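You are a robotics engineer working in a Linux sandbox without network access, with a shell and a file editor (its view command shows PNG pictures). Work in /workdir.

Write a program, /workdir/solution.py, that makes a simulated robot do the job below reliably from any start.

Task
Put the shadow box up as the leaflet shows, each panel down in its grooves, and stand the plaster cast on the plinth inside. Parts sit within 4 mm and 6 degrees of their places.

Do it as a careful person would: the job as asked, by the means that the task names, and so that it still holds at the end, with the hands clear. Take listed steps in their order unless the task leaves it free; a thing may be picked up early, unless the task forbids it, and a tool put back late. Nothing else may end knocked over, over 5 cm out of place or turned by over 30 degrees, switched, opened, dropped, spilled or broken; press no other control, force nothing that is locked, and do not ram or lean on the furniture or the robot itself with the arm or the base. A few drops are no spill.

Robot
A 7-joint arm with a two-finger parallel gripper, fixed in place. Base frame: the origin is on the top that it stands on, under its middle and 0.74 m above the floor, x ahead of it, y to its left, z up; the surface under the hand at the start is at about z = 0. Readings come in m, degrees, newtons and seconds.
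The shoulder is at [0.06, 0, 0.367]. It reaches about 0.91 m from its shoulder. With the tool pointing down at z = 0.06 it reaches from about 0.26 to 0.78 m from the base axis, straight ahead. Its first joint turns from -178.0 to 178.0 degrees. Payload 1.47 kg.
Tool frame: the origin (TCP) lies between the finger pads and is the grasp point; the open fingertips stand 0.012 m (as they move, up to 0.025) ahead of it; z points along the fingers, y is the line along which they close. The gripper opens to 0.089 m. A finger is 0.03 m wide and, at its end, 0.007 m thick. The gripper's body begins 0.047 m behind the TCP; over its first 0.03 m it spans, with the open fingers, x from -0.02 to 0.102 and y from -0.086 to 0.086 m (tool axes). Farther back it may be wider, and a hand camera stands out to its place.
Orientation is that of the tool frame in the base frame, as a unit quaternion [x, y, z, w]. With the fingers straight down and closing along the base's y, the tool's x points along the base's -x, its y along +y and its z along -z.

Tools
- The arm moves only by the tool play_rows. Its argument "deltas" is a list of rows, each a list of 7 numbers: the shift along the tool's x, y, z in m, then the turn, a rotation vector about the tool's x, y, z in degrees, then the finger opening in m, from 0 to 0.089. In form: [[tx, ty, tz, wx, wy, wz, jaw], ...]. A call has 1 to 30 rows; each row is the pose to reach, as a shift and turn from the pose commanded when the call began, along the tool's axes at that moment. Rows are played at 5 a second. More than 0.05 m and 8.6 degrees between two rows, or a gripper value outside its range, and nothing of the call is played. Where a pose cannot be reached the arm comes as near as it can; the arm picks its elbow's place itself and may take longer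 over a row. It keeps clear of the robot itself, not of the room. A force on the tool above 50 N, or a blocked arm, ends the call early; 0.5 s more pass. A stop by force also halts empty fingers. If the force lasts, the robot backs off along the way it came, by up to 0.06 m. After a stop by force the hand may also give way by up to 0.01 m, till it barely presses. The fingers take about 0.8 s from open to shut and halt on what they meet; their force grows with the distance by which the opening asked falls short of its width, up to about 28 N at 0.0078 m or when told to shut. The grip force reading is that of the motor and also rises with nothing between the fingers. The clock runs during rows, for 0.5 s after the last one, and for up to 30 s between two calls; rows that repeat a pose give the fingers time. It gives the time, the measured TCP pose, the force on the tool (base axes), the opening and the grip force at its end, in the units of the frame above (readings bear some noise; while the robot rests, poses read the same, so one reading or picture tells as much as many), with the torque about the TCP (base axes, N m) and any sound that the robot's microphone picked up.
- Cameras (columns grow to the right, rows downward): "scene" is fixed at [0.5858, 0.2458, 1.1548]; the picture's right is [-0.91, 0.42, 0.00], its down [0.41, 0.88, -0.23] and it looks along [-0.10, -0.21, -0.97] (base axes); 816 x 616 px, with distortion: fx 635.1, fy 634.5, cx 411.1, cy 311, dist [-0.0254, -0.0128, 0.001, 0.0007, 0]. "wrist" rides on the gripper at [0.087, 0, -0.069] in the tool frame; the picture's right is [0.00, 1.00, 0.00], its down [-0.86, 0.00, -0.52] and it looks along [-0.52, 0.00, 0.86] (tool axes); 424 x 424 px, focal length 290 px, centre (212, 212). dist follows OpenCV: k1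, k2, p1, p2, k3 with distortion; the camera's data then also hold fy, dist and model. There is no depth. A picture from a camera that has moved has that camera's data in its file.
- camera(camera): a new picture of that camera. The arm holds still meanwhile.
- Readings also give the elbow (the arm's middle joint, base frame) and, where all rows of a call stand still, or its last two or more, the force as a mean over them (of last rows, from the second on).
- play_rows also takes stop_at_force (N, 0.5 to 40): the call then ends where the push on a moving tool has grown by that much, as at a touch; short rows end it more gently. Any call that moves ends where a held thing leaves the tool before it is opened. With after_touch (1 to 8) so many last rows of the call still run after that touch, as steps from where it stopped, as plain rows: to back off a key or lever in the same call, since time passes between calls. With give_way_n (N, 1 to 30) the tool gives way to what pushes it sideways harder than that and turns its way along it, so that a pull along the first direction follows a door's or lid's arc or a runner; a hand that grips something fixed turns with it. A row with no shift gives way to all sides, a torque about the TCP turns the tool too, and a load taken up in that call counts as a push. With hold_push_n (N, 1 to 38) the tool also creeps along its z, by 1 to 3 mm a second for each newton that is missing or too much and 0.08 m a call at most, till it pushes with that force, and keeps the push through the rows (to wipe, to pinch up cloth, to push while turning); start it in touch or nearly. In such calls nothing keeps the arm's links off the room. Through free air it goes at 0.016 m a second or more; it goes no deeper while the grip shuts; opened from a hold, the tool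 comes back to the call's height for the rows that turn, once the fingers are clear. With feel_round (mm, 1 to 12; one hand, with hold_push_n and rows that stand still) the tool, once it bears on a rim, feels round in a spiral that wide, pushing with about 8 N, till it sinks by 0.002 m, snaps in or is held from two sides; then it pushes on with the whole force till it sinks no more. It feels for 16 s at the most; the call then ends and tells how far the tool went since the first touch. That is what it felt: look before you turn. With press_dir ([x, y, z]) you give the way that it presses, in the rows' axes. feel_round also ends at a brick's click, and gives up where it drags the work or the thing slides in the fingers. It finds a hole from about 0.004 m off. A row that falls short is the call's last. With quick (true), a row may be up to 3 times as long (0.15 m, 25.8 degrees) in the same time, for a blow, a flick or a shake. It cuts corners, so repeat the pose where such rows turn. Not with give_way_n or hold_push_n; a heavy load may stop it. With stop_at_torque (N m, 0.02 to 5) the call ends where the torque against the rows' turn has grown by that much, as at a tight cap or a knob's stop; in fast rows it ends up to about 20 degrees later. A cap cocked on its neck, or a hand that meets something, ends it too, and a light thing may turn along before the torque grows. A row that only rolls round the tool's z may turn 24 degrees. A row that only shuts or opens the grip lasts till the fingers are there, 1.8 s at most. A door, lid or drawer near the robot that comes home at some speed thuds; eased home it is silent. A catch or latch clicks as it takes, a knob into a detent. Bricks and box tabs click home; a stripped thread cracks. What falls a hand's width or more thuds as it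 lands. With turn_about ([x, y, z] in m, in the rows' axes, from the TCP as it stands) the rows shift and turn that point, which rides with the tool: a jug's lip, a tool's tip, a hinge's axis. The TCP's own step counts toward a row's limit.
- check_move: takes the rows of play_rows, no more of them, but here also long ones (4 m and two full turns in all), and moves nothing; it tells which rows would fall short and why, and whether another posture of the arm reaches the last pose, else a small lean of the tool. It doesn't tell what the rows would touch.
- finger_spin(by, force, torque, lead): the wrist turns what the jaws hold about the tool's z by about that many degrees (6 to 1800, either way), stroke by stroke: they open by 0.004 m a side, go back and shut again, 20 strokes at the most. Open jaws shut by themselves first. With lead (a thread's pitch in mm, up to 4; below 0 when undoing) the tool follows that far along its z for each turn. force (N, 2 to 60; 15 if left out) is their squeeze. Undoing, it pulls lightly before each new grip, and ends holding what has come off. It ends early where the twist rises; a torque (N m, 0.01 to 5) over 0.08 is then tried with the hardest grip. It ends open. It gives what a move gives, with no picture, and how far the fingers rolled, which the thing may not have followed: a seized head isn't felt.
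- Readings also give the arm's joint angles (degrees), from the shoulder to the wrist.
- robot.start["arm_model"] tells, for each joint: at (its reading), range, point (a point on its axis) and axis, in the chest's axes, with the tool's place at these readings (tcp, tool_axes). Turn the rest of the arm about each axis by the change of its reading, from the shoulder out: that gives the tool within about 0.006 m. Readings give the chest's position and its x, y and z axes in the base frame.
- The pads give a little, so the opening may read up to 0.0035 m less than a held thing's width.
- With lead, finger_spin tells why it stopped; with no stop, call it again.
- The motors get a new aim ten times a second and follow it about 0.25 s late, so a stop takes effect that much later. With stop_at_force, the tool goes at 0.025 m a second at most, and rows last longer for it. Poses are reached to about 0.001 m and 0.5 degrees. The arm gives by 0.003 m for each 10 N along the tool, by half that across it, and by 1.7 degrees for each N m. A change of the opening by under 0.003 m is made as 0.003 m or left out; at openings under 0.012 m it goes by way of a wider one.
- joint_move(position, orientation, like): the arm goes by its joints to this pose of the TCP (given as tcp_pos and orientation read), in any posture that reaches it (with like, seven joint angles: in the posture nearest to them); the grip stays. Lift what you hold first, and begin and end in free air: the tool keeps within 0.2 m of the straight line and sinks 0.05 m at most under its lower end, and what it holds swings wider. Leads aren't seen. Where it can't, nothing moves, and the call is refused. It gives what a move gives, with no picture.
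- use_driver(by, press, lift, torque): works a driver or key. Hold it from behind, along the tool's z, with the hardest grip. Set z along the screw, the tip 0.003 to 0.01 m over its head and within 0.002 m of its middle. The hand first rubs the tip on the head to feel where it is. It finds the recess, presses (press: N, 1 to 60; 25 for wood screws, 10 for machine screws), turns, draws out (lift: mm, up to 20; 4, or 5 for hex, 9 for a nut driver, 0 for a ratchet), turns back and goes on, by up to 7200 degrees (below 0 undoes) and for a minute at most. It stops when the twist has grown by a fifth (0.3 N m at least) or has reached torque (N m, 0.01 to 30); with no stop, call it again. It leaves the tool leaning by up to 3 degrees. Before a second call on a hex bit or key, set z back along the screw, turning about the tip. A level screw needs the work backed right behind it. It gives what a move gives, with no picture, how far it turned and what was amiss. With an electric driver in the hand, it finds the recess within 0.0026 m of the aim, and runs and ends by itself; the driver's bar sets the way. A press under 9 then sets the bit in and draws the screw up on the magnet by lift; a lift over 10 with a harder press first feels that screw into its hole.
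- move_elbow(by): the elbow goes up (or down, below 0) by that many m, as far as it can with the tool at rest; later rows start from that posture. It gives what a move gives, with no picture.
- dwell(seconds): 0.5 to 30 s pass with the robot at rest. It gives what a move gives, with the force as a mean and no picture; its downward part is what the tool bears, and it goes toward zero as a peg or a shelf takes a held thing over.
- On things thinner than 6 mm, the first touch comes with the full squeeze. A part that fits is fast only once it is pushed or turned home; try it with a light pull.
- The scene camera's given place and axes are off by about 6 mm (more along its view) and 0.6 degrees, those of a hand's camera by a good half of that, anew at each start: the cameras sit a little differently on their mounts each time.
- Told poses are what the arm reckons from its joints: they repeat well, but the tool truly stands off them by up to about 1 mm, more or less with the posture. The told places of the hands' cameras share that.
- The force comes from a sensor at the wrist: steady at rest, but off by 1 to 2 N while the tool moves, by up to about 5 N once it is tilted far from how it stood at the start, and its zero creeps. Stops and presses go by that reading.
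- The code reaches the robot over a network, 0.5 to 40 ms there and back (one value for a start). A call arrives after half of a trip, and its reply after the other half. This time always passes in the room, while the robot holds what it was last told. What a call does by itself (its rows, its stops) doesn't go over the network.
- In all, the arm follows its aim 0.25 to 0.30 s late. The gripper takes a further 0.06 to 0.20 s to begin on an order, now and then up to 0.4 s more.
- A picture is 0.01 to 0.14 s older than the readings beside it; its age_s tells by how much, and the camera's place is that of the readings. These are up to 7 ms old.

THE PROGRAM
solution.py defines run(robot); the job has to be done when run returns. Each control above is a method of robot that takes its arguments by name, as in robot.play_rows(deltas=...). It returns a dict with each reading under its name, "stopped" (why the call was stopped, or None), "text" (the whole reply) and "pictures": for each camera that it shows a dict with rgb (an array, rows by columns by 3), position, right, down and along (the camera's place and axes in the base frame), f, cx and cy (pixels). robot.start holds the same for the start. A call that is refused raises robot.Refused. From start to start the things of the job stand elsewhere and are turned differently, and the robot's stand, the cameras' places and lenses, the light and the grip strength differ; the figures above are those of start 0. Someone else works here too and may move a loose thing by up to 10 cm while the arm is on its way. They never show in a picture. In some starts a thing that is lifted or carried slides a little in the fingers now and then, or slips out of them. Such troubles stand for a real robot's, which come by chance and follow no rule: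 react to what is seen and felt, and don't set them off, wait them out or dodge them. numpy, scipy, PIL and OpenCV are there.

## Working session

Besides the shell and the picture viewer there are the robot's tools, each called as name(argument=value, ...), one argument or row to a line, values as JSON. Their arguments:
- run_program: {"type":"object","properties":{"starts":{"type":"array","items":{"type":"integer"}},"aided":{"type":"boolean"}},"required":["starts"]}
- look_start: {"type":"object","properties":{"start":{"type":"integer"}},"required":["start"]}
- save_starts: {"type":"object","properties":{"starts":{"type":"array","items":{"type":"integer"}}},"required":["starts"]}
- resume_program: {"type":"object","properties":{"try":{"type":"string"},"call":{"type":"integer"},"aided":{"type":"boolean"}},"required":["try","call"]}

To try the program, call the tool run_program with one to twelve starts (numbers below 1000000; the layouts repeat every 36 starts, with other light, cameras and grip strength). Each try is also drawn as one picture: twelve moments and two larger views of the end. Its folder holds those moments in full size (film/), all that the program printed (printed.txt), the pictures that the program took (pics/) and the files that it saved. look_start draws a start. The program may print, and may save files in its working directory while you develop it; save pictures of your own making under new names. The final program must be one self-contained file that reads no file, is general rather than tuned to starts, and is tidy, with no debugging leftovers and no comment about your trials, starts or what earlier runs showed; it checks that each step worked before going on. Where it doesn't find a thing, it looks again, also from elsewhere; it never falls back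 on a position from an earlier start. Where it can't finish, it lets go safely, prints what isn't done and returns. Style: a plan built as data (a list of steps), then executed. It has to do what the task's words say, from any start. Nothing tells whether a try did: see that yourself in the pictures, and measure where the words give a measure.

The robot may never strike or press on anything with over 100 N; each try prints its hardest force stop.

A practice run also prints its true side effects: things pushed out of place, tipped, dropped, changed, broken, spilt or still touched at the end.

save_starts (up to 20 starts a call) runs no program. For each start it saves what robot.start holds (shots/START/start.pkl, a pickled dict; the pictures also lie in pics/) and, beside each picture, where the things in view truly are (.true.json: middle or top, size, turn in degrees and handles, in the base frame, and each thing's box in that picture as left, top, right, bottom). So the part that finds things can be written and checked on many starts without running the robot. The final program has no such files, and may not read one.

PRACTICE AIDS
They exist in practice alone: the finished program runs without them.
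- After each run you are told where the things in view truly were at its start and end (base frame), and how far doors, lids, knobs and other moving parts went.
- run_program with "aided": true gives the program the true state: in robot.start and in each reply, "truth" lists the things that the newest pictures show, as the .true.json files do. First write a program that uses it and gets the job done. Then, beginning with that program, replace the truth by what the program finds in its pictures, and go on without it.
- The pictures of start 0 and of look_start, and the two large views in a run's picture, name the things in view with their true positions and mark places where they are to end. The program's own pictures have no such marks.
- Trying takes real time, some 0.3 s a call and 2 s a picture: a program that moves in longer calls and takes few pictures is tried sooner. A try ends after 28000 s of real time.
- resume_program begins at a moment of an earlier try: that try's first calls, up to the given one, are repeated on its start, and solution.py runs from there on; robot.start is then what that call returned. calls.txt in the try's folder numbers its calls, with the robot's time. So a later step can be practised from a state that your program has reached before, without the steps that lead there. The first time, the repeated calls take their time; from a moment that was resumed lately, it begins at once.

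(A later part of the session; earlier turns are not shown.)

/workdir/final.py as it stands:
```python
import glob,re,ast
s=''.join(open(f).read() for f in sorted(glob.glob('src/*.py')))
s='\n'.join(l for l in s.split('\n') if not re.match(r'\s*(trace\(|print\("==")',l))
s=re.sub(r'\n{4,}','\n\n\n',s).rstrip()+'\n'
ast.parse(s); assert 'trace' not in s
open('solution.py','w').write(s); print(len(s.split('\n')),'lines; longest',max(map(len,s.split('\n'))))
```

```bash
cd /workdir; python final.py; sed -n 1,520p solution.py
```

```text
2021 lines; longest 153
import contextlib
import functools
import itertools

import cv2
import numpy as np
from scipy.ndimage import gaussian_filter1d, maximum_filter1d
from scipy.spatial import ConvexHull, cKDTree
from scipy.spatial.distance import cdist
from scipy.spatial.transform import Rotation

MM = 0.001
DEG = np.pi / 180
UP = np.array([0.0, 0.0, 1.0])


# ---------------------------------------------------------------- poses (4 x 4 matrices)

def pose(place=(0, 0, 0), axes=np.eye(3)):
    result = np.eye(4)
    result[:3, :3] = axes
    result[:3, 3] = place
    return result


def shift(x=0.0, y=0.0, z=0.0):
    return pose((x, y, z))


def turn(axis, degrees):
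    return pose(axes=Rotation.from_euler(axis, degrees, degrees=True).as_matrix())


def twist(step):
    """The pose for a shift and a rotation vector."""
    return pose(step[:3], cv2.Rodrigues(np.array(step[3:6], float))[0])


def untwist(frame):
    return np.r_[frame[:3, 3], Rotation.from_matrix(frame[:3, :3]).as_rotvec()]


def inv(frame):
    return pose(-frame[:3, :3].T @ frame[:3, 3], frame[:3, :3].T)


def apply(frame, points):
    return np.asarray(points) @ frame[:3, :3].T + frame[:3, 3]


def unit(vectors):
    return vectors / (np.linalg.norm(vectors, axis=-1, keepdims=True) + 1e-12)


def heading(vector):
    return np.degrees(np.arctan2(vector[1], vector[0]))


def wrap(degrees):
    return (degrees + 180) % 360 - 180


def tilt(frame):
    return np.degrees(np.arccos(np.clip(frame[2, 2], -1, 1)))


def upright(place, yaw=0.0):
    return pose(place) @ turn("z", yaw)


def hand_pose(place, yaw, lean=0.0):
    """Fingers down, the camera's side towards yaw; a lean raises that side."""
    return upright(place, yaw) @ turn("x", 180) @ turn("y", lean)


def spread(shifts, turns):
    """How far a pose may be off: three shifts in mm and three turns in degrees."""
    return np.r_[np.multiply(shifts, MM), np.multiply(turns, DEG)]


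def apart(first, second, millimetres, degrees):
    """How far two poses differ, in units of this shift and this turn."""
    return np.linalg.norm(untwist(inv(first) @ second) / spread((millimetres,) * 3, (degrees,) * 3))


# ---------------------------------------------------------------- shapes (given in mm, kept in m)

class Shape:
    """A solid of boxes and at most one turned body, with the edges that a camera can see on it."""

    def __init__(self):
        self.boxes = []
        self.profile = self.contour = self.sheet = None
        self.points = np.zeros((0, 3))
        self.tangents = np.zeros((0, 3))
        self.edge_ids = np.zeros(0, int)

    def _add_edge(self, points, tangents):
        self.edge_ids = np.r_[self.edge_ids, np.full(len(points), len(self.points))]
        self.points = np.r_[self.points, points * MM]
        self.tangents = np.r_[self.tangents, np.broadcast_to(unit(tangents), points.shape)]

    def line(self, a, b):
        a, b = np.array(a, float), np.array(b, float)
        length = np.linalg.norm(b - a)
        count = max(2, int(length / np.clip(length / 12, 0.8, 2.5)))
        margin = min(1.2 / length, 0.35)
        self._add_edge(a + np.linspace(margin, 1 - margin, count)[:, None] * (b - a), b - a)
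        return self

    def loop(self, corners, z):
        for a, b in zip(corners, corners[1:] + corners[:1]):
            self.line((*a, z), (*b, z))
        return self

    def ring(self, x, y, z, radius):
        angle = np.linspace(0, 2 * np.pi, max(20, int(radius * 3)), endpoint=False)
        cos, sin = np.cos(angle), np.sin(angle)
        self._add_edge(np.c_[x + radius * cos, y + radius * sin, z + 0 * cos], np.c_[-sin, cos, 0 * cos])
        return self

    def box(self, xs, ys, zs):
        self.boxes.append(np.sort([xs, ys, zs]).T * MM)
        return self

    def prism(self, corners, low, high):
        xs, ys = np.array(corners).T
        for corner in corners:
            self.line((*corner, low), (*corner, high))
        return self.loop(corners, low).loop(corners, high).box((min(xs), max(xs)), (min(ys), max(ys)), (low, high))

    def taper(self, wide, base, narrow, end):
        """A tapered end on a thin sheet, from the wide outline at one height to the narrow one at another."""
        self.sheet = True
        for a, b in zip(wide, narrow):
            self.line((*a, base), (*b, end))
        xs, ys = np.array(narrow).T
        return self.loop(narrow, end).box((min(xs), max(xs)), (min(ys), max(ys)), (base, end))

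    def turned(self, profile):
        """A body of revolution from (height, radius) pairs, bottom first."""
        self.profile = np.array(profile, float) * MM
        slopes = np.diff(self.profile[:, 1]) / np.diff(self.profile[:, 0])
        heights = np.arange(self.profile[0, 0] + MM, self.profile[-1, 0] - MM / 2, MM)
        self.contour = [(z, slopes[np.searchsorted(self.profile[:, 0], z) - 1]) for z in heights]
        for z, below, above in zip(self.profile[1:, 0], slopes, slopes[1:]):
            self.contour += [(z, slope) for slope in np.arange(above, below, 0.03)]
        return self

    def radius(self, z):
        return np.interp(z, *self.profile.T, left=-1, right=-1)

    def edges(self, eye):
        """Points, directions and numbers of all edges, with the outline that is seen from eye."""
        if self.profile is None:
            return self.points, self.tangents, self.edge_ids
        z, slope = np.transpose(self.contour)
        radius = self.radius(z)
        cos = (radius + slope * (eye[2] - z)) / (np.hypot(eye[0], eye[1]) + 1e-9)
        z, radius, slope, cos = (np.tile(v[abs(cos) < 0.98], 2) for v in (z, radius, slope, cos))
        side = np.repeat([1, -1], len(z) // 2)
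        angle = np.arctan2(eye[1], eye[0]) + side * np.arccos(cos)
        points = np.c_[radius * np.cos(angle), radius * np.sin(angle), z]
        tangents = unit(np.cross(np.c_[np.cos(angle), np.sin(angle), -slope], eye - points))
        return np.r_[self.points, points], np.r_[self.tangents, tangents], np.r_[self.edge_ids, side - 2]

    def entry(self, eye, rays, grow=0.0):
        """After how many of their lengths the rays from eye meet one of the boxes."""
        steps = 1 / np.where(abs(rays) < 1e-9, 1e-9, rays).T
        nearest = np.full(len(rays), np.inf)
        for low, high in self.boxes:
            a, b = (low - grow - eye)[:, None] * steps, (high + grow - eye)[:, None] * steps
            enter, leave = np.minimum(a, b).max(0), np.maximum(a, b).min(0)
            nearest = np.where((enter < leave) & (leave > 0), np.minimum(nearest, enter), nearest)
        return nearest

    def hides(self, eye, points, grow=-0.1 * MM):
        """Which of the points lie behind this solid, seen from eye."""
        rays = points - eye
        hidden = self.entry(eye, rays, grow) < 1
        if self.profile is not None:
            way = unit(-rays)
            nearest = ((self.profile[:, 0].mean() * UP - points) * way).sum(1)
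            reach = np.maximum(nearest[:, None] + np.arange(-50, 50, 1.5) * MM, 0)
            path = points[:, None] + reach[..., None] * way[:, None]
            inside = np.hypot(path[..., 0], path[..., 1]) < self.radius(path[..., 2]) + 3 * min(grow, 0) + max(grow, 0)
            inside &= (path[..., 2] > self.profile[0, 0] - grow) & (path[..., 2] < self.profile[-1, 0] + grow)
            hidden |= inside.any(1)
        return hidden

    def distance(self, points):
        """How far each point lies outside this solid (below 0: inside)."""
        gaps = [np.maximum(low - points, points - high) for low, high in self.boxes]
        if self.profile is not None:
            (low, _), (high, _), z = self.profile[0], self.profile[-1], points[:, 2]
            gaps.append(np.c_[np.hypot(*points[:, :2].T) - np.interp(z, *self.profile.T), np.maximum(low - z, z - high)])
        return np.min([np.linalg.norm(np.maximum(gap, 0), axis=1) + np.minimum(gap.max(1), 0) for gap in gaps], 0)

    def bounds(self):
        corners = [corner for box in self.boxes for corner in box]
        if self.profile is not None:
            corners += [(side * radius, side * radius, z) for z, radius in self.profile for side in (1, -1)]
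        return np.min(corners, 0), np.max(corners, 0)

    def corners(self):
        return np.array([corner for box in self.boxes for corner in itertools.product(*box.T)])

    def creases(self):
        """Pieces of the main body's convex edges: their middles, their runs and the normals on either side."""
        if self.profile is None:
            low, high = self.bounds() if self.sheet else self.boxes[0]
            corners = ((high[0], high[1]), (low[0], high[1]), (low[0], low[1]), (high[0], low[1]))
            levels = np.array([[(*corner, z) for corner in corners] for z in (low[2], high[2])])
        else:
            angles = np.arange(0, 360, 24) * DEG
            levels = np.array([np.c_[r * np.cos(angles), r * np.sin(angles), z + 0 * angles] for z, r in self.profile])
        around, upward = np.roll(levels, -1, 1) - levels, np.diff(levels, axis=0)
        faces = unit(np.cross(around[:-1], upward))
        cap = np.broadcast_to(UP, faces[:1].shape)
        capped = np.r_[-cap, faces, cap]
        edges = np.r_[np.stack([levels, around, capped[1:], capped[:-1]], 2),
                      np.stack([levels[:-1], upward, np.roll(faces, 1, 1), faces], 2)].reshape(-1, 4, 3)
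        piece = max(0.016, np.linalg.norm(edges[:, 1], axis=1).max() / 7)
        pieces = []
        for start, run, first, second in edges:
            count = int(np.ceil(np.linalg.norm(run) / piece))
            if np.cross(first, second) @ run > 0:
                pieces += [(start + (i + 0.5) / count * run, run / count, first, second) for i in range(count)]
        return np.array(pieces, np.float32).transpose(1, 0, 2)

    def skin(self):
        """Points all over the surface."""
        parts = []
        for low, high in self.boxes:
            step = max(5 * MM, (high - low).max() / 35)
            ticks = [np.linspace(a, b, int((b - a) / step) + 2) for a, b in zip(low, high)]
            grid = np.stack(np.meshgrid(*ticks), -1).reshape(-1, 3)
            parts.append(grid[((grid == low) | (grid == high)).any(1)])
        if self.profile is not None:
            z, angle = np.meshgrid(np.linspace(*self.profile[[0, -1], 0], 16), np.arange(0, 360, 15) * DEG)
            parts.append(np.stack([self.radius(z) * np.cos(angle), self.radius(z) * np.sin(angle), z], -1).reshape(-1, 3))
        return np.concatenate(parts)


def rectangle(length, width, x=0.0, y=0.0):
    return [(x + i * length / 2, y + j * width / 2) for i, j in ((1, 1), (-1, 1), (-1, -1), (1, -1))]


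def fingertip(opening):
    """How far the fingertips stand ahead of the TCP."""
    return np.interp(opening, [0.0, 0.025, 0.05, 0.07, 0.089], [0.025, 0.0248, 0.0228, 0.019, 0.012])


def bite_shape(opening, width):
    """The space through which the fingers close on a thing of this width."""
    half, tip = opening / MM / 2, fingertip(width) / MM
    return Shape().box((-16, 16), (-half, half), (tip - 45, tip))


@functools.lru_cache(200)
def hand_shape(opening):
    """Fingers, linkage, body, camera and wrist, in the tool's frame."""
    half, tip = opening / MM / 2, fingertip(opening) / MM
    link = np.interp(half, [2, 12.5, 25, 44.5], [56, 65, 75, 87])
    hand = Shape()
    for side in (1, -1):
        hand.box((-16, 16), (side * half, side * (half + 7)), (tip - 42, tip))
        hand.box((-10, 10), (side * half, side * (half + 13)), (tip - 44, tip - 9))
        hand.box((-16, 16), (side * (half + 3), side * (half + 20)), (tip - 75, tip - 42))
        hand.box((-16, 16), (side * (half + 3), side * (half + link + 20) / 2), (tip - 75, tip - 51))
        hand.box((-16, 16), (side * 20, side * link), (-100, tip - 59))
    hand.box((-26, 26), (-55, 55), (-85, -47)).box((-33, 33), (-55, 55), (-125, -85))
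    hand.box((-45, 45), (-58, 58), (-260, -125)).box((-59, -30), (-22, 22), (-128, -82))
    return hand.box((76, 115), (-18, 18), (-108, -64)).box((30, 80), (-8, 8), (-132, -92))


# ---------------------------------------------------------------- the kit

SOCKET_X, SOCKET_Y = 110, 72
FLOOR_TOP, BOARD_TOP = 18 * MM, 6 * MM
POST_LENGTH, TENON, PIN = 150, 14, 20
PANEL_HEIGHT = 149
PIVOT_Y = -12


def floor_shape():
    """Origin in the middle of the top face; the front is towards -y."""
    shape = Shape().prism(rectangle(256, 180), -18, 0).ring(0, PIVOT_Y, 9, 2.9)
    for x, y in rectangle(2 * SOCKET_X, 2 * SOCKET_Y):
        shape.loop(rectangle(15, 15, x, y), 0)
    return shape


def post_shape(corner):
    """Origin at the foot of the pin; one groove faces -y and a corner post's second one +x."""
    w, g, d = 11.9, 2.75, 6
    outline = [(w, w), (-w, w), (-w, -w), (-g, -w), (-g, -d), (g, -d), (g, -w), (w, -w)]
    if corner:
        outline += [(w, -g), (d, -g), (d, g), (w, g)]
    shape = Shape().prism(outline, -POST_LENGTH, 0).ring(0, 0, PIN, 1.9)
    return shape.box((-2.5, 2.5), (-2.5, 2.5), (0, PIN - 0.5)).prism(rectangle(14, 14), -POST_LENGTH - TENON, -POST_LENGTH)


def panel_shape(length):
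    """Origin in the middle of the top edge."""
    wide, narrow = rectangle(length, 4), rectangle(length - 6, 2.6)
    shape = Shape().prism(wide, 4 - PANEL_HEIGHT, -4)
    return shape.taper(wide, -4, narrow, 0).taper(wide, 4 - PANEL_HEIGHT, narrow, -PANEL_HEIGHT)


def plate_shape(length, width, thickness, hole_x, hole_y):
    """Origin in the middle of the top face."""
    shape = Shape().prism(rectangle(length, width), -thickness, 0)
    return shape.ring(hole_x, hole_y, 0, 3.6).ring(-hole_x, hole_y, 0, 3.6)


def plinth_shape():
    """Origin in the middle of the top."""
    return Shape().turned([(-21.4, 29), (-1, 29)]).ring(0, 0, -1, 29).ring(0, 0, -21.2, 29).ring(0, 0, 0, 16.6)


def cast_shape():
    """Origin in the middle of the mouth."""
    profile = [(0, 16), (7.3, 16), (14.5, 6.6), (19.4, 14), (23.6, 17.5), (25.6, 19), (41.2, 22.9), (53, 22.15), (59, 19.1),
               (68.2, 10.9), (75.8, 10), (88, 15), (91, 15)]
    shape = Shape().turned([(z - 91, radius) for z, radius in profile])
    return shape.ring(0, 0, 0, 15).ring(0, 0, 0, 10.9).ring(0, 0, -83.7, 16).ring(0, 0, -91, 16)


class Kind:
    """A sort of thing: how it looks, how it may stand or lie, how it is held and how it goes into its place.

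    colour gives the ranges of redness, blueness and lightness against the room's grey.
    rests are the ways in which it is laid out and falls those in which it may land, each as
    (height of its lowest point in mm, range of yaws, turn about its x, turn about its y).
    twins are the turns about its z that leave its outline the same, and turns those that leave it wholly the same.
    entry is how far it travels from first meeting its seat till it is home; gap is the fingers' room beside it."""

    def __init__(self, name, shape, colour=(), rests=(), falls=(), twins=(0,), turns=(0,), holds=(), entry=0, gap=8):
        self.name, self.shape, self.colour = name, shape, np.array(colour)
        self.holds, self.entry, self.gap = sorted(holds, key=lambda hold: hold.cost), entry * MM, gap * MM
        self.twins, self.turns = ([turn("z", degrees) for degrees in spins] for spins in (twins, turns))
        self.skin, self.creases = shape.skin(), shape.creases()
        outline = self.creases[0].astype(float)
        self.middle = (outline.min(0) + outline.max(0)) / 2
        self.core = self.middle + 0.6 * (outline[np.linspace(0, len(outline) - 1, 12).astype(int)] - self.middle)
        self.rests, self.falls = ([self._lying(*way) for way in ways] for ways in (rests, falls))

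    def _lying(self, base, yaws, about_x=0, about_y=0):
        frame = turn("x", about_x) @ turn("y", about_y) @ pose(-self.middle)
        return shift(z=base * MM - apply(frame, self.skin)[:, 2].min()) @ frame, yaws


class Hold:
    """A way to hold a part: the tool's pose on it, the width between the pads and how little it is liked.

    clear is how far the hand draws back till the fingers are clear of the part. With a hold that isn't direct,
    the part has to be put down and taken anew before it can go into its place."""

    def __init__(self, on_part, width, cost, clear=40, direct=True):
        self.on_part = self.way_in = self.raised = on_part
        self.width = self.span = width * MM
        self.cost, self.clear, self.direct = cost, max(clear, 40) * MM, direct


def holds(width, depth, yaws, leans=(0,), asides=(0,), backs=(0,), cost=0.0, direct=True):
    """Holds with the TCP depth mm under the part's origin, aside mm towards the camera and back mm less deep."""
    return [Hold(turn("z", yaw) @ hand_pose((aside * MM, 0, -depth * MM), 0, lean) @ shift(z=-back * MM), width,
                 cost + abs(lean) / 30 + (lean < 0) * 0.5 + abs(back - backs[0]) / 4 + abs(aside - asides[0]) / 25,
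                 min(depth - back + 32, 65), direct)
            for yaw in yaws for lean in leans for aside in asides for back in backs]


def plate_holds(width, thickness, leans, asides):
    """Holds on a fallen rail or roof that reach just down to its underside."""
    found = []
    for lean in leans:
        back = fingertip(width * MM) / MM - (thickness / 2 - 0.7 - 16 * abs(np.sin(lean * DEG))) / np.cos(lean * DEG)
        found += holds(width, thickness / 2, ENDS, (lean,), asides, (back,), cost=8, direct=False)
    return found


def edge_holds(edge, length, height, cost):
    """Holds on one edge of a fallen panel. Where the hand can't lie in the panel's plane, it comes in tipped
    about the edge, with one finger under it, and then raises the panel about its far edge."""
    found = []
    for yaw, aside, lean, depth, tipped in itertools.product(ENDS, np.linspace(-1, 1, 7) * (length / 2 - 18), (0, 30, -30, 55, -55),
                                                             (20, 5, -5, -13), (0, 20, -20, 33, -33, 45, -45)):
        on_edge = turn("z", yaw) @ hand_pose((aside * MM, 0, -depth * MM), 0, lean)
        covered = depth + 25 * np.cos(lean * DEG) + 16 * abs(np.sin(lean * DEG))
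        hold = Hold(edge @ on_edge, 4, cost + abs(aside) / 80 + abs(lean) / 30 + (20 - depth) ** 2 / 300 + abs(tipped) / 20, 65, False)
        across = covered * np.tan(tipped * DEG) * MM
        hold.span += abs(across)
        hold.way_in = edge @ turn("x", tipped) @ shift(y=-across / 2) @ on_edge
        hold.raised = edge @ shift(z=-height * MM) @ turn("x", tipped) @ shift(z=height * MM) @ on_edge
        found.append(hold)
    return found


ROUND, SQUARE, ENDS = range(0, 360, 15), range(0, 360, 90), (0, 180)
LEANS = range(12, 90, 10)
LIGHT_WOOD = (0.12, 0.4), (-0.45, -0.15), (-0.8, 0.5)
DARK_WOOD = (0.08, 0.5), (-0.3, -0.01), (-1.9, -0.15)
WHITE = (-0.06, 0.2), (-0.08, 0.06), (-1.1, 1.0)


def post_kind(name, corner, colour):
    ways = holds(24, 20, SQUARE, (0, 12, 22, 30))
    for leans, cost in (((-45, 60, -60), 3), ((45,), 5)):
        ways += holds(24, 30, SQUARE, leans, backs=(16, 20, 24, 28), cost=cost)
    ways += [hold for depth in (80, 50, 110) for hold in holds(24, depth, SQUARE, (90, -90), backs=(15, 19), cost=9, direct=False)]
    return Kind(name, post_shape(corner), colour, [(7, 90)], [(0, 180, 90), (6, 180, 90), (18, 180, 90)] + [(4, 360, lean) for lean in LEANS],
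                twins=SQUARE, entry=TENON, holds=ways)


def side_edge(length, side):
    """The frame of a panel's upright edge, set like the panel's own frame on its top edge."""
    return shift(side * length / 2 * MM, 0, -PANEL_HEIGHT / 2 * MM) @ turn("y", side * 90)


def panel_kind(name, length, colour):
    falls = [(2, 180, 90), (18, 180, 90), (24, 180)] + [(4, 360, lean, side) for lean in LEANS for side in (0, 90)]
    ways = holds(4, 30, ENDS, asides=length / 2 - np.array([55, 40, 25])) + edge_holds(np.eye(4), length, PANEL_HEIGHT, 9)
    ways += [hold for side in (1, -1) for hold in edge_holds(side_edge(length, side), PANEL_HEIGHT, length, 10)]
    return Kind(name, panel_shape(length), colour, [(8, 180)], falls, turns=ENDS, entry=POST_LENGTH, gap=12, holds=ways)


def plate_falls():
    return [(2, 180), (18, 180), (176, 180), (4, 180, 90)] + [(6, 360, 0, lean) for lean in LEANS]


STAND = Kind("robot's stand", Shape().box((-145, 142), (-125, 215), (0, 75)).box((-60, 110), (-55, 55), (0, 400)))
RACK = Kind("rack", Shape().box((-118, 118), (-16, 16), (6, 21)))
HOLDER = Kind("holder", Shape().box((-8, 8), (-13, 13), (6, 28)))
BLOCK = Kind("block", Shape().box((-4, 4), (-18, 18), (6, 13)))
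BOARD = Kind("parts board", Shape().box((-130, 130), (-155, 155), (0, 6)), ((-0.6, -0.12), (0.1, 0.5), (-2.0, 0.5)))
LEAFLET = Kind("leaflet", Shape().prism(rectangle(420, 2), -297, 0), ((-0.08, 0.05), (-0.08, 0.06), (0.05, 1.0)),
               [(5, 360, 30)])
FLOOR = Kind("stage floor", floor_shape(), ((-0.05, 0.03), (0.035, 0.14), (-0.7, 0.05)), [(0, 180)], twins=ENDS)
CORNER_POST = post_kind("corner post", True, DARK_WOOD)
END_POST = post_kind("end post", False, LIGHT_WOOD)
PLINTH = Kind("plinth", plinth_shape(), ((0.08, 0.45), (-0.3, 0.0), (-1.5, -0.15)), [(4, 1)], [(22, 1), (4, 180, 90)],
              turns=ROUND, entry=8, holds=holds(58, -2, ROUND, backs=(0, 3)) + holds(58, 11, ROUND, (15, 30, 45), backs=(15, 19), cost=1))
CAST = Kind("cast", cast_shape(), WHITE, [(5, 1), (2, 360, 90)], [(18, 1), (36, 1), (18, 360, 90)], turns=ROUND, entry=6,
            holds=holds(45.5, 38, ROUND) + holds(30, 3, ROUND, cost=2)
            + holds(45, 45, ENDS, (40, 50, 60, -30, -40, -50), backs=(0, 5, 10, 14))
            + holds(45, 45, ENDS, (90, -90), backs=(5, 10), cost=9, direct=False))
BACK_PANEL = panel_kind("back panel", 206, ((-0.14, 0.06), (-0.14, 0.1), (-3.0, -0.95)))
RED_PANEL = panel_kind("red panel", 130, ((0.4, 1.5), (-0.25, 0.25), (-3.0, 0.0)))
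WHITE_PANEL = panel_kind("white panel", 130, WHITE)
RAIL = Kind("tie rail", plate_shape(168, 24, 10, SOCKET_Y, 0), ((0.12, 0.35), (-0.4, -0.15), (-0.4, 0.6)),
            [(4, 180)], plate_falls(), turns=ENDS, entry=PIN, gap=6,
            holds=holds(24, -17, ENDS, asides=(0, 15, -15, 30, -30, 45, -45, 60, -60), backs=(0, 2, 4))
            + plate_holds(24, 10, (0, 25, -25, 45, -45, 60), (0, 40, -40, 62, -62, 74, -74)))
ROOF = Kind("roof shade", plate_shape(244, 56, 6, SOCKET_X, 16), ((-0.05, 0.03), (0.02, 0.1), (-1.2, -0.35)),
            [(14, 180)], plate_falls(), twins=ENDS, entry=PIN - 10,
            holds=holds(56, -11, ENDS, asides=(25, 0), backs=(0, 3, 6, 8))
            + plate_holds(56, 6, (0, 25, -25), (0, 45, -45, 70, -70, 95, -95)))
PANELS = RED_PANEL, BACK_PANEL, WHITE_PANEL
POSTS = END_POST, CORNER_POST
WOODEN = *POSTS, RAIL, PLINTH, RACK, HOLDER, BLOCK
KIT = [*PANELS, END_POST, END_POST, CORNER_POST, CORNER_POST, ROOF, RAIL, RAIL, PLINTH, CAST]


class Step:
    """One part to be fitted; its place is given in the floor's frame, in mm and degrees."""

    def __init__(self, name, kind, x, y, z, yaw):
        self.name, self.kind, self.place = name, kind, upright(np.array([x, y, z]) * MM, yaw)


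PLAN = [
    Step("back left post", CORNER_POST, -SOCKET_X, SOCKET_Y, POST_LENGTH, 0),
    Step("back right post", CORNER_POST, SOCKET_X, SOCKET_Y, POST_LENGTH, -90),
    Step("front left post", END_POST, -SOCKET_X, -SOCKET_Y, POST_LENGTH, 180),
    Step("front right post", END_POST, SOCKET_X, -SOCKET_Y, POST_LENGTH, 180),
    Step("plinth", PLINTH, 0, PIVOT_Y, 22, 0),
    Step("plaster cast", CAST, 0, PIVOT_Y, 22 - 6 + 91, 0),
    Step("back panel", BACK_PANEL, 0, SOCKET_Y, PANEL_HEIGHT, 0),
    Step("red panel", RED_PANEL, -SOCKET_X, 0, PANEL_HEIGHT, 90),
    Step("white panel", WHITE_PANEL, SOCKET_X, 0, PANEL_HEIGHT, 90),
    Step("left tie rail", RAIL, -SOCKET_X, 0, POST_LENGTH + 10, 90),
    Step("right tie rail", RAIL, SOCKET_X, 0, POST_LENGTH + 10, 90),
    Step("roof shade", ROOF, 0, SOCKET_Y - 16, POST_LENGTH + 16, 0),
]


# ---------------------------------------------------------------- pictures and edge fitting

MOUNT = pose((0.0866, 0, -0.0694), [[0, -0.85599, -0.51699], [1, 0, 0], [0, -0.51699, 0.85599]])
GAMMA = 2.2


class View:
    """A picture of the wrist camera. mount_error is shared by all views and found by calibration."""

    def __init__(self, picture, opening, mount_error):
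        axes = Rotation.from_matrix(np.c_[picture["right"], picture["down"], picture["along"]]).as_matrix()
        self.told = pose(picture["position"], axes)
        self.tool = self.told @ inv(MOUNT)
        self.mount_error = mount_error
        self.opening = opening
        self.focal = picture["f"]
        self.centre = np.array([picture["cx"], picture["cy"]]) - 0.5
        self.image = cv2.GaussianBlur(np.asarray(picture["rgb"], np.float32), (0, 0), 0.6)
        self.light = cv2.GaussianBlur((np.asarray(picture["rgb"], np.float32) / 255) ** GAMMA, (0, 0), 0.6)
        self.size = np.array(self.image.shape[1::-1])
        self.hand = hand_shape(round(opening, 3))

    @property
    def camera(self):
        return self.told @ self.mount_error

    def project(self, points):
        local = apply(inv(self.camera), points)
        return self.focal * local[..., :2] / np.maximum(local[..., 2:], 1e-4) + self.centre

    def in_frame(self, pixels, margin=3):
        return ((pixels > margin) & (pixels < self.size - 1 - margin)).all(-1)
```

```bash
cd /workdir; sed -n 520,1000p solution.py
```

```text
        return ((pixels > margin) & (pixels < self.size - 1 - margin)).all(-1)

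    def hidden(self, points, solids, grow):
        eye = self.camera[:3, 3]
        hidden = np.zeros(len(points), bool)
        for shape, frame in solids:
            back = inv(frame)
            hidden |= shape.hides(apply(back, eye), apply(back, points), grow)
        return hidden


def sample(image, pixels, outside=0):
    pixels = pixels.astype(np.float32)
    return cv2.remap(image, pixels[..., 0], pixels[..., 1], cv2.INTER_LINEAR, borderValue=(outside,) * 4)


class Edges:
    """The edges of a shape that one view should show, and the picture's own edges across each of them."""

    STEP = 0.5

    def __init__(self, view, shape, frame, others, reach):
        self.view = view
        eye = apply(inv(frame), view.camera[:3, 3])
        local, tangents, ids = shape.edges(eye)
        points = apply(frame, local)
        pixels = view.project(points)
        along = view.project(points + 0.1 * MM * tangents @ frame[:3, :3].T) - pixels
        keep = view.in_frame(pixels) & ~shape.hides(eye, local)
        keep &= np.linalg.norm(along, axis=1) > 0.01
        outermost = shape.sheet and self._outermost(pixels, view.in_frame(pixels, -1500))
        keep[keep] = self._lone(pixels[keep], unit(along[keep]), ids[keep]) | (outermost[keep] if shape.sheet else False)
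        keep[keep] = ~view.hidden(points[keep], others, 1.0 * MM)
        keep[keep] = ~view.hidden(points[keep], [(finger_shape(view.opening), view.tool)], 0.0)
        self.points, self.pixels = points[keep], pixels[keep]
        along = unit(along[keep])
        self.normals = along[:, ::-1] * [1, -1]
        self.offsets = np.arange(-reach, reach + self.STEP / 2, self.STEP)
        if not keep.any():
            self.weights, self.strength, self.peaks = np.zeros(0), *np.zeros((2, 0, len(self.offsets)))
            return
        crowd = cKDTree(self.pixels).query_ball_point(self.pixels, 2.0, return_length=True)
        self.weights = 1.0 / crowd
        across = self.pixels[:, None] + self.offsets[:, None] * self.normals[:, None]
        light = np.mean([sample(view.light, np.clip(across + k * along[:, None], 0, view.size - 1)) for k in (-1, 0, 1)], 0)
        slope = np.linalg.norm(gaussian_filter1d(light, 1.2, axis=1, order=1, mode="nearest"), axis=2) / self.STEP
        left, right = np.roll(slope, 1, 1), np.roll(slope, -1, 1)
        is_peak = (slope > left) & (slope >= right)
        is_peak[:, [0, -1]] = False
        contrast = slope * 255 / GAMMA * (light.mean(2) + 1e-3) ** (1 / GAMMA - 1)
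        self.strength = np.where(is_peak & (contrast > 1.2), contrast ** 2 / (contrast ** 2 + 3.0 ** 2), 0)
        self.peaks = self.offsets + self.STEP * (left - right) / (2 * np.minimum(left - 2 * slope + right, -1e-9))

    @staticmethod
    def _lone(pixels, along, ids):
        """Edges that run close beside another blur into it and can't be measured."""
        lone = np.ones(len(pixels), bool)
        if len(pixels):
            i, j = cKDTree(pixels).query_pairs(4.5, output_type="ndarray").T
            gap = abs(((pixels[i] - pixels[j]) * along[i][:, ::-1] * [1, -1]).sum(1))
            close = (ids[i] != ids[j]) & (abs((along[i] * along[j]).sum(1)) > 0.9) & (gap > 0.7) & (gap < 2.8)
            lone[i[close]] = lone[j[close]] = False
        return lone

    @staticmethod
    def _outermost(pixels, valid):
        if valid.sum() < 4:
            return valid
        sides = ConvexHull(pixels[valid], qhull_options="QJ").equations
        return (pixels @ sides[:, :2].T + sides[:, 2]).max(1) > -0.5

    def linearise(self, move, axes):
        """Where the edges lie across their lines after a move, and how that changes with the pose and the mount."""
        camera = self.view.camera
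        points = apply(move, self.points)
        seen = apply(inv(camera), points)
        offset = ((self.view.project(points) - self.pixels) * self.normals).sum(1)
        slope = np.c_[self.normals, -(self.normals * seen[:, :2]).sum(1) / seen[:, 2]] * self.view.focal / seen[:, 2:]
        in_axes = slope @ camera[:3, :3].T @ axes[:3, :3]
        return offset, np.c_[in_axes, np.cross(apply(inv(axes), points), in_axes), -slope, -np.cross(seen, slope)]

    def match(self, offset, width):
        """The picture's edge nearest to each of the shape's, and how much it counts."""
        merit = self.strength * np.exp(-0.5 * np.minimum((self.peaks - offset[:, None]) / width, 9) ** 2)
        rows, best = np.arange(len(merit)), merit.argmax(1)
        return np.where(merit[rows, best] > 0, self.peaks[rows, best], offset), merit[rows, best]

    def merit_table(self, width):
        kernel = np.exp(-0.5 * ((self.offsets[:, None] - self.offsets) / width) ** 2).astype(np.float32)
        table = (self.strength.astype(np.float32)[:, :, None] * kernel).max(1)
        table[:, [0, -1]] = 0
        return table * self.weights[:, None]


def finger_shape(opening):
    """What the fingers hide from the wrist camera, with a margin on all but the pads' faces."""
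    half, tip = opening / MM / 2, fingertip(opening) / MM
    fingers = Shape()
    for side in (1, -1):
        fingers.box((-18, 18), (side * (half - 1), side * (half + 10)), (tip - 45, tip + 2))
        fingers.box((-18, 18), (side * half, side * (half + 16)), (tip - 60, tip - 7))
        fingers.box((-18, 18), (side * half, side * (half + 30)), (tip - 70, tip - 40))
    return fingers


class Fit:
    """The outcome of a fit: the move that it asks, the first solid's new pose, and how much edge was sought and met."""

    def __init__(self, move, frame, sought, met):
        self.move, self.pose = twist(untwist(move)), twist(untwist(move @ frame))
        self.sought, self.share, self.score = sought, met / max(sought, 1e-9), met - 0.4 * sought


def find_edges(views, solids, move, others, reach):
    moved = [(shape, move @ frame) for shape, frame in solids]
    return [Edges(view, *solid, [*others, *moved[:i], *moved[i + 1:]], reach)
            for view in views for i, solid in enumerate(moved)]


def search(views, solids, leeway, others, axes):
    """The move within leeway with which most of the solids' edges meet edges of the pictures."""
    still = np.eye(4)
    slopes = np.concatenate([edges.linearise(still, axes)[1][:, :6] for edges in find_edges(views, solids, still, others, 1)])
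    if len(slopes) < 8:
        return still
    reach = float(np.clip(np.round(2.5 * np.percentile(np.linalg.norm(slopes * leeway, axis=1), 80)), 4, 40))
    found = find_edges(views, solids, still, others, reach)
    stride = slice(None, None, max(1, len(slopes) // 350))
    slopes = slopes[stride].astype(np.float32)
    random = np.random.default_rng(0)
    steps = random.normal(size=(5000, 6)) * leeway
    steps[0] = 0
    for width in np.geomspace(max(reach / 8, 1.0), 0.8, 5):
        table = np.concatenate([edges.merit_table(width) for edges in found])[stride]
        columns = np.rint((steps.astype(np.float32) @ slopes.T + reach) / Edges.STEP).astype(np.int32)
        merit = table[np.arange(len(table)), np.clip(columns, 0, table.shape[1] - 1)].sum(1)
        merit -= 0.005 * merit.max() * ((steps / leeway) ** 2).sum(1)
        best = steps[np.argsort(-merit)[:40]]
        jitter = np.linalg.inv(slopes.T @ slopes / len(slopes) * (2.5 / width) ** 2 + np.diag(9 / leeway ** 2))
        steps = np.r_[best, np.repeat(best, 40, 0) + random.normal(size=(1600, 6)) @ np.linalg.cholesky(jitter).T]
    return axes @ twist(best[0]) @ inv(axes)


def fit(views, solids, leeway, others=(), axes=None, mount_leeway=None, widths=(1.5, 0.9, 0.6), wide=True):
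    """Moves solids, (shape, pose) pairs, as one onto the edges in the views.

    leeway is given along axes (else the first solid's own); others are solids that may hide them."""
    axes = solids[0][1] if axes is None else axes
    move = search(views, solids, leeway, others, axes) if wide else np.eye(4)
    priors = leeway if mount_leeway is None else np.r_[leeway, mount_leeway]
    sought = met = 0.0
    for width in widths:
        found, since = find_edges(views, solids, move, others, max(4.0, round(3 * width))), inv(move)
        weights = np.concatenate([edges.weights for edges in found])
        if len(weights) < 8:
            break
        found = [edges for edges in found if len(edges.weights)]
        for _ in range(4):
            offsets, slopes = zip(*(edges.linearise(move @ since, axes) for edges in found))
            peaks, merits = zip(*(edges.match(offset, width) for edges, offset in zip(found, offsets)))
            misses, merit = np.concatenate(peaks) - np.concatenate(offsets), np.concatenate(merits)
            slopes = np.concatenate(slopes)[:, :len(priors)]
            weighted = slopes * (weights * merit / max(0.7, 0.3 * width ** 2) ** 2)[:, None]
            so_far = np.r_[untwist(inv(axes) @ move @ axes), untwist(views[0].mount_error)][:len(priors)]
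            step = np.linalg.solve(weighted.T @ slopes + np.diag(priors ** -2.0), weighted.T @ misses - so_far / priors ** 2)
            move = axes @ twist(step) @ inv(axes) @ move
            if mount_leeway is not None:
                views[0].mount_error[:] = views[0].mount_error @ twist(step[6:])
        sought, met = weights.sum(), (weights * merit).sum()
    return Fit(move, solids[0][1], sought, met)


def gradient(image, blur):
    """The slopes across and down a picture, in the colour that changes most."""
    smooth = cv2.GaussianBlur(image, (0, 0), blur)
    slopes = np.stack([cv2.Sobel(smooth, cv2.CV_32F, *order, scale=1 / 8) for order in ((1, 0), (0, 1))])
    return np.take_along_axis(slopes, (slopes ** 2).sum(0).argmax(2)[None, ..., None], 3)[..., 0]


def edge_distances(view):
    """For each of eight directions, how far each half pixel lies from a sharp edge that runs that way."""
    image = cv2.resize(view.image, None, fx=2, fy=2, interpolation=cv2.INTER_CUBIC)
    across, down = gradient(image, 1.2)
    edges = cv2.Canny(np.int16(200 * across), np.int16(200 * down), 100, 150, L2gradient=True) > 0
    edges &= np.hypot(across, down) > np.hypot(*gradient(image, 5)) + 0.4
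    angle = np.arctan2(across, -down)
    return np.array([cv2.distanceTransform(np.uint8(~edges | (abs(np.sin(angle - k * np.pi / 8)) > 0.36)), cv2.DIST_L2, 3) / 2
                     for k in range(8)])


def slides(view, shape, frame, leeway):
    """The likeliest poses of a held solid, which may have slid far between the pads."""
    distances, fingers = edge_distances(view), Scan(view, 0).depth
    eye, in_hand = apply(inv(frame), view.camera[:3, 3]), inv(view.tool) @ frame
    points, tangents, _ = shape.edges(eye)
    shown = ~shape.hides(eye, points)
    points, runs = apply(in_hand, points[shown]), 0.1 * MM * tangents[shown] @ in_hand[:3, :3].T
    pixels = view.project(apply(view.tool, points))
    spaced = np.unique(np.rint(pixels / 3), axis=0, return_index=True)[1]
    spaced = spaced[::len(spaced) // 300 + 1]
    runs /= np.linalg.norm(view.project(apply(view.tool, points + runs)) - pixels, axis=1, keepdims=True) + 0.02
    points, runs = points[spaced].T.astype(np.float32), runs[spaced].T.astype(np.float32)
    camera, limit = inv(view.camera) @ view.tool, 2 * view.size[0] - 3
    random = np.random.default_rng(0)
    steps = random.normal(size=(16000, 6)) * leeway
    steps[:, [0, 2]] = random.uniform(-1, 1, (len(steps), 2)) * leeway[[0, 2]]
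    for width, keep in ((4, 300), (3, 150), (2, 80), (1.3, 50), (1, 30), (0.8, 30)):
        axes = (camera[:3, :3] @ Rotation.from_rotvec(steps[:, 3:]).as_matrix()).astype(np.float32)
        seen, moved = axes @ points + apply(camera, steps[:, :3]).astype(np.float32)[..., None], axes @ runs
        depth = np.maximum(seen[:, 2], 0.01)
        rays = seen[:, :2].swapaxes(0, 1) / depth
        across, down = view.focal * (moved[:, :2].swapaxes(0, 1) - rays * moved[:, 2]) / depth
        x, y = np.clip(2 * (view.focal * rays + np.float32(view.centre)[:, None, None]) + 1, 0, limit).astype(np.int32)
        visible = (np.minimum(x, y) > 0) & (np.maximum(x, y) < limit) & (depth < fingers[y // 6, x // 6])
        way = np.rint(np.arctan2(down, across) * (8 / np.pi)).astype(np.int32) % 8
        gains = np.exp(-0.5 * (distances[way, y, x] / width) ** 2) - 0.4
        best = steps[np.argsort(-(visible * gains * np.hypot(across, down)).sum(1))[:4000]]
        cells = np.rint(best[:, [0, 2]] / 0.008).astype(int) @ [100, 1]
        rank = np.tril(cells[:, None] == cells, -1).sum(1)
        leaders, best = best[rank == 0], best[rank < keep // 8][:keep]
        jitter = np.minimum(leeway, spread((0.5, 0.15, 0.7), (0.1, 0.35, 0.15)) * width)
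        steps = np.repeat(best, 3000 // keep, 0)
        steps = np.r_[best, steps + random.normal(size=steps.shape) * jitter]
        steps = steps[(abs(steps) < leeway)[:, [0, 2]].all(1)]
    return [view.tool @ twist(step) @ in_hand for step in leaders[:6]]


# ---------------------------------------------------------------- finding things

DIRECTIONS = 16


def tint(image):
    """Redness, blueness and lightness of each pixel."""
    red, green, blue = np.log(cv2.GaussianBlur(image, (0, 0), 0.7) + 6).transpose(2, 0, 1)
    return np.dstack([red - green, blue - green, (red + green + blue) / 3])


class Scan:
    """A view made ready for searching: its colours, its edges by direction and the depth of what is known."""

    def __init__(self, view, grey):
        self.view, self.tint = view, tint(view.image) - grey
        across, down = gradient(view.image, 0.7)
        steep, angle = (across ** 2 + down ** 2) ** 2, np.arctan2(down, across)
        self.contrast = [steep / (steep + 3.5 ** 4) * np.cos(angle - np.float32(2 * np.pi * k / DIRECTIONS)) ** 8
                         for k in range(DIRECTIONS // 2)]
        columns, rows = np.meshgrid(*(np.arange(1, size, 3) for size in view.size))
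        self.rays = np.dstack([(np.dstack([columns, rows]) - view.centre) / view.focal, np.ones(rows.shape)])
        self.depth, self.owner = np.full(rows.shape, np.inf, np.float32), np.full(rows.shape, None)
        self.cover(STAND.shape, np.eye(4), 6 * MM)
        self.cover(finger_shape(view.opening), view.tool, 2 * MM)
        self.cover(view.hand, view.tool, 0.0)

    def cover(self, shape, frame, grow=1.5 * MM):
        camera = inv(frame) @ self.view.camera
        depth = shape.entry(camera[:3, 3], self.rays.reshape(-1, 3) @ camera[:3, :3].T, grow)
        depth = np.where(depth > 0, depth, np.inf).reshape(self.depth.shape)
        self.owner[depth < self.depth] = shape
        self.depth = np.minimum(self.depth, depth)

    def prepare(self, kind):
        """Marks the edges that have the kind's colour on their inner side, but for those of known look-alikes."""
        low, high = kind.colour.T.astype(np.float32)
        beyond = np.maximum(low - self.tint, self.tint - high) / np.float32([0.04, 0.04, 0.2])
        known = np.any([self.owner == other.shape for other in (kind, LEAFLET, STAND, *(WOODEN if kind in WOODEN else ()))], 0)
        self.colour = np.clip(1 - beyond.max(2), 0, 1) * cv2.resize(np.float32(~known), tuple(self.view.size))
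        self.outlines = []
        for k in range(DIRECTIONS):
            way = np.array([np.cos(2 * np.pi * k / DIRECTIONS), np.sin(2 * np.pi * k / DIRECTIONS)])
            inner = [cv2.warpAffine(self.colour, np.c_[np.eye(2), way * reach], tuple(self.view.size)) for reach in (1, 3)]
            self.outlines.append(self.contrast[k % (DIRECTIONS // 2)] * np.maximum(*inner))

    def widen(self, metres, distance):
        """Lets edges count from about this far off."""
        radius = int(np.clip(round(metres * self.view.focal / distance), 1, 10))
        disc = cv2.getStructuringElement(cv2.MORPH_ELLIPSE, (2 * radius + 1,) * 2)
        self.maps = np.array([cv2.GaussianBlur(cv2.dilate(outline, disc), (0, 0), radius / 2) for outline in self.outlines])

    def pixels(self, points):
        """Row and column of points given in the camera's frame, and whether nothing known hides them."""
        pixels = self.view.focal * points[:, :2] / np.maximum(points[:, 2:], 0.01) + (self.view.centre + 0.5).astype(np.float32)
        columns, rows = np.clip(pixels, 0, self.view.size - 2).astype(np.int32).T
        inside = (columns > 0) & (rows > 0) & (columns < self.view.size[0] - 2) & (rows < self.view.size[1] - 2)
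        return rows, columns, inside & (points[:, 2] < self.depth[rows // 3, columns // 3])

    def coloured(self, points):
        """1 where points have the colour looked for, -1 where they haven't, 0 where they are hidden."""
        rows, columns, seen = self.pixels(apply(inv(self.view.camera), points))
        return seen * (2 * cv2.dilate(self.colour, np.ones((5, 5)))[rows, columns] - 1)

    def merit(self, kind, frames):
        """For each pose, the share of the kind's outline that is seen, less a part of that which is missing."""
        middles, runs, firsts, seconds = kind.creases
        seen = (inv(self.view.camera) @ frames).astype(np.float32)
        axes, places = seen[:, :3, :3], seen[:, :3, 3]
        eyes = -np.einsum("nji,nj->ni", axes, places)
        facing = eyes @ firsts.T > (middles * firsts).sum(1)
        which, piece = np.nonzero(facing != (eyes @ seconds.T > (middles * seconds).sum(1)))
        points, runs = ((axes.reshape(-1, 3) @ local.T).reshape(len(axes), 3, -1)[which, :, piece] for local in (middles, runs))
        points += places[which]
        outward = np.cross(points, runs)[:, :2] * np.where(facing[which, piece], 1, -1).astype(np.float32)[:, None]
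        lengths = np.hypot(*outward.T) / np.maximum(points[:, 2], 0.01) ** 2
        direction = np.rint(np.arctan2(outward[:, 1], outward[:, 0]) * (DIRECTIONS / 2 / np.pi)).astype(np.int32) % DIRECTIONS
        rows, columns, visible = self.pixels(points)
        gains = lengths * visible * (self.maps[direction, rows, columns] - 0.25)
        return np.bincount(which, gains, len(frames)) / (np.bincount(which, lengths, len(frames)) + 1e-9)


class Finder:
    """Searches a set of views for things, taking account of what the known ones hide."""

    def __init__(self, views, grey, solids):
        self.views, self.scans, self.solids = views, [Scan(view, grey) for view in views], []
        self.random = np.random.default_rng(0)
        for solid in solids:
            self.add(solid)

    def add(self, solid):
        self.solids.append(solid)
        for scan in self.scans:
            scan.cover(*solid)

    def merits(self, kind, frames, blur):
        total = np.zeros(len(frames))
        middles = frames[:, :3] @ np.r_[kind.middle, 1]
        for scan in self.scans:
            near = np.nonzero(scan.view.in_frame(scan.view.project(middles), -60))[0]
            if len(near):
                scan.widen(blur, np.median(np.linalg.norm(middles[near] - scan.view.camera[:3, 3], axis=1)))
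                for chunk in np.array_split(near, len(near) // 8000 + 1):
                    total[chunk] += np.maximum(scan.merit(kind, frames[chunk]), -0.1)
        return total

    def guesses(self, kind, rests, spots):
        """Poses at the spots where the thing's middle would have its colour."""
        found = []
        for lying, yaws in rests:
            places = np.c_[spots, np.full(len(spots), apply(lying, kind.middle)[2])]
            votes = np.array([scan.coloured(places) for scan in self.scans])
            places = spots[np.maximum(votes, 0).sum(0) + 0.4 * np.minimum(votes, 0).sum(0) > 0.3]
            for yaw in range(0, yaws, 9):
                frames = np.repeat([turn("z", yaw) @ lying], len(places), 0)
                frames[:, :2, 3] += places
                found.append(frames)
        return np.concatenate(found)

    def jitter(self, kind, frames, count, leeway):
        steps = self.random.normal(size=(len(frames) * count, 6)) * leeway
        steps[::count] = 0
        frames = np.repeat(frames, count, 0)
        middles = frames[:, :3] @ np.r_[kind.middle, 1]
        frames[:, :3, :3] = Rotation.from_rotvec(steps[:, 3:]).as_matrix() @ frames[:, :3, :3]
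        frames[:, :3, 3] = middles + steps[:, :3] - frames[:, :3, :3] @ kind.middle
        return frames

    def free(self, kind, frames):
        """Which poses keep the thing out of the table and out of the known things."""
        points = (frames[:, None, :3] @ np.c_[kind.core, np.ones(len(kind.core))][..., None])[..., 0]
        inside = points[..., 2] < -2 * MM
        for shape, frame in self.solids:
            inside |= shape.distance(apply(inv(frame), points.reshape(-1, 3))).reshape(inside.shape) < (-2 * MM if shape is FLOOR.shape else 1.5 * MM)
        return inside.mean(1) < 0.2

    def locate(self, kind, rests, spots, slack=0.6):
        """The likeliest pose of a thing of this kind, and its merit; slack widens the heights and tilts tried."""
        for scan in self.scans:
            scan.prepare(kind)
        frames = self.guesses(kind, rests, spots)
        leeway = spread((4, 4, 1.5 * slack), (1.5 * slack, 1.5 * slack, 4))
        for blur, keep, count, scale in ((7, 800, 16, 1), (4, 100, 60, 0.7), (2.5, 30, 100, 0.4), (1.5, 12, 100, 0.2), (1.5, 4, 1, 0)):
            merits = self.merits(kind, frames, blur * MM)
            best = np.argsort(-merits)[:3000]
            best = best[self.free(kind, frames[best])]
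            if not len(best):
                return None, 0.0
            cells = np.rint(frames[best, :2] @ np.r_[kind.middle, 1] / 0.02).astype(int) @ [1000, 1]
            best = best[np.tril(cells[:, None] == cells, -1).sum(1) < keep // 4][:keep]
            frames = self.jitter(kind, frames[best], count, leeway * scale)
        return frames[0], merits[best[0]]


def spots_near(centre, radius):
    """A grid of places on the table, within the arm's reach."""
    ticks = np.arange(-radius, radius, 0.01)
    spots = np.stack(np.meshgrid(ticks, ticks), -1).reshape(-1, 2)
    spots = spots[np.hypot(*spots.T) < radius] + centre[:2]
    return spots[np.hypot(*spots.T) < 0.92]
# ---------------------------------------------------------------- the arm

EASY = 5.0
ELBOW_ROOM = 0.145


class Trouble(Exception):
    """A step didn't work out."""


class Refusal(Trouble):
    """The robot wouldn't make a move."""


class Kinematics:
    """Picks postures with the elbow up and the joints clear of their limits; rear holds the ways in which the wall may lie."""

    def __init__(self, start):
        model = start["arm_model"]
        chest = pose(start["chest position"], np.transpose(start["chest axes"]))
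        self.rear = unit(np.array([[-1, -1, 0], [-1, 0, 0], [-1, 1, 0]]))
        self.at = np.radians(model["at"])
        self.limits = np.radians(model["range"]) + np.radians([4, -4])
        self.points = apply(chest, model["point"])
        self.axes = unit(np.array(model["axis"]) @ chest[:3, :3].T)
        self.tool = chest @ pose(model["tcp"], Rotation.from_matrix(np.transpose(model["tool_axes"])).as_matrix())

    def forward(self, joints):
        """The tool's pose, and a point and the direction of each joint's axis."""
        rotation, offset, points, axes = np.eye(3), np.zeros(3), np.empty((7, 3)), np.empty((7, 3))
        for i, angle in enumerate(joints - self.at):
            points[i], axes[i] = rotation @ self.points[i] + offset, rotation @ self.axes[i]
            rotation = rotation @ cv2.Rodrigues(self.axes[i] * angle)[0]
            offset = points[i] - rotation @ self.points[i]
        return pose(offset, rotation) @ self.tool, points, axes

    def forearm(self, joints):
        """Points along the middle of the forearm, from the wrist to the elbow."""
        _, points, axes = self.forward(joints)
        return np.r_[points[4] - np.arange(0, 0.3, 0.04)[:, None] * axes[4], points[3:4]]

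    def descend(self, target, joints):
        scale = np.array([1, 1, 1, 0.3, 0.3, 0.3])
        low, high = self.limits.T
        for _ in range(30):
            frame, points, axes = self.forward(joints)
            miss = scale * np.append(target[:3, 3] - frame[:3, 3], cv2.Rodrigues(target[:3, :3] @ frame[:3, :3].T)[0])
            if miss @ miss < (0.3 * MM) ** 2:
                return joints
            slopes = np.hstack([np.cross(axes, frame[:3, 3] - points), axes]).T * scale[:, None]
            for _ in range(2):
                step = slopes.T @ np.linalg.solve(slopes @ slopes.T + 3e-4 * np.eye(6), miss)
                slopes[:, (step < 0) & (joints <= low) | (step > 0) & (joints >= high)] = 0
            joints = np.clip(joints + step * min(1, 0.5 / (abs(step).max() + 1e-9)), low, high)
        return None

    def backward(self, joints):
        """How far the elbow goes towards the wall."""
        return (self.rear @ self.forward(joints)[1][3]).max()

    def strain(self, joints):
        """Grows with an elbow that is swung or near the wall, a stretched or folded arm and a wrist that is straight or near its limits."""
        j, backward = np.degrees(joints), self.backward(joints)
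        return (max(0, backward - 0.125) / 0.02 + max(0, backward - ELBOW_ROOM) / 0.002
                + abs(j[2]) / 60 + abs(j[4]) / 120 + 4 * (abs(j[4]) > 120) + max(0, -50 - j[1]) / 10
                + max(0, 48 - j[3]) / 12 + max(0, 28 - j[3]) + max(0, j[3] - 163) / 5
                + max(0, abs(j[6]) - 150) / 15 + max(0, -75 - j[5]) / 10 + max(0, 17 - abs(j[5])) / 5)

    def plan(self, *targets):
        """The strain and the joint angles of the easiest posture that reaches all these poses in turn.

        Close to the base the wrist may have to be flipped, so that the hand hangs in under the forearm."""
        wrist = targets[0][:3, 3] - 0.25 * targets[0][:3, 2] - self.points[0]
        azimuth = heading(wrist)
        roll = wrap(azimuth - heading(targets[0][:3, 1]) - 90)
        seeds = [(0, [azimuth, 10, 0, 115, 0, 55, np.clip(roll, -160, 160)])]
        seeds += [(0.8, [azimuth - swing, 10, swing, 115, 0, 55, roll if abs(roll) < 120 else 150 * np.sign(swing)])
                  for swing in (35, -35)]
        if min(np.hypot(*target[:2, 3]) for target in targets) < 0.32:
            seeds += [(6, [azimuth + 30 * side, -15, -30 * side, 140, 160 * side, -55, wrap(roll + 195 * side)]) for side in (1, -1)]
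        best = np.inf, None
        for least, seed in seeds:
            postures = [np.radians(seed)]
            for target in targets:
                if best[0] > least and postures[-1] is not None:
                    postures.append(self.descend(target, postures[-1]))
            if len(postures) > 1 and postures[-1] is not None:
                whirl = np.degrees(np.ptp([joints[4] for joints in postures[1:]]))
                best = min(best, (max(map(self.strain, postures[1:])) + max(0, whirl - 15) / 12, postures[1:]), key=lambda way: way[0])
        return best

    def posture(self, *targets):
        postures = self.plan(*targets)[1]
```

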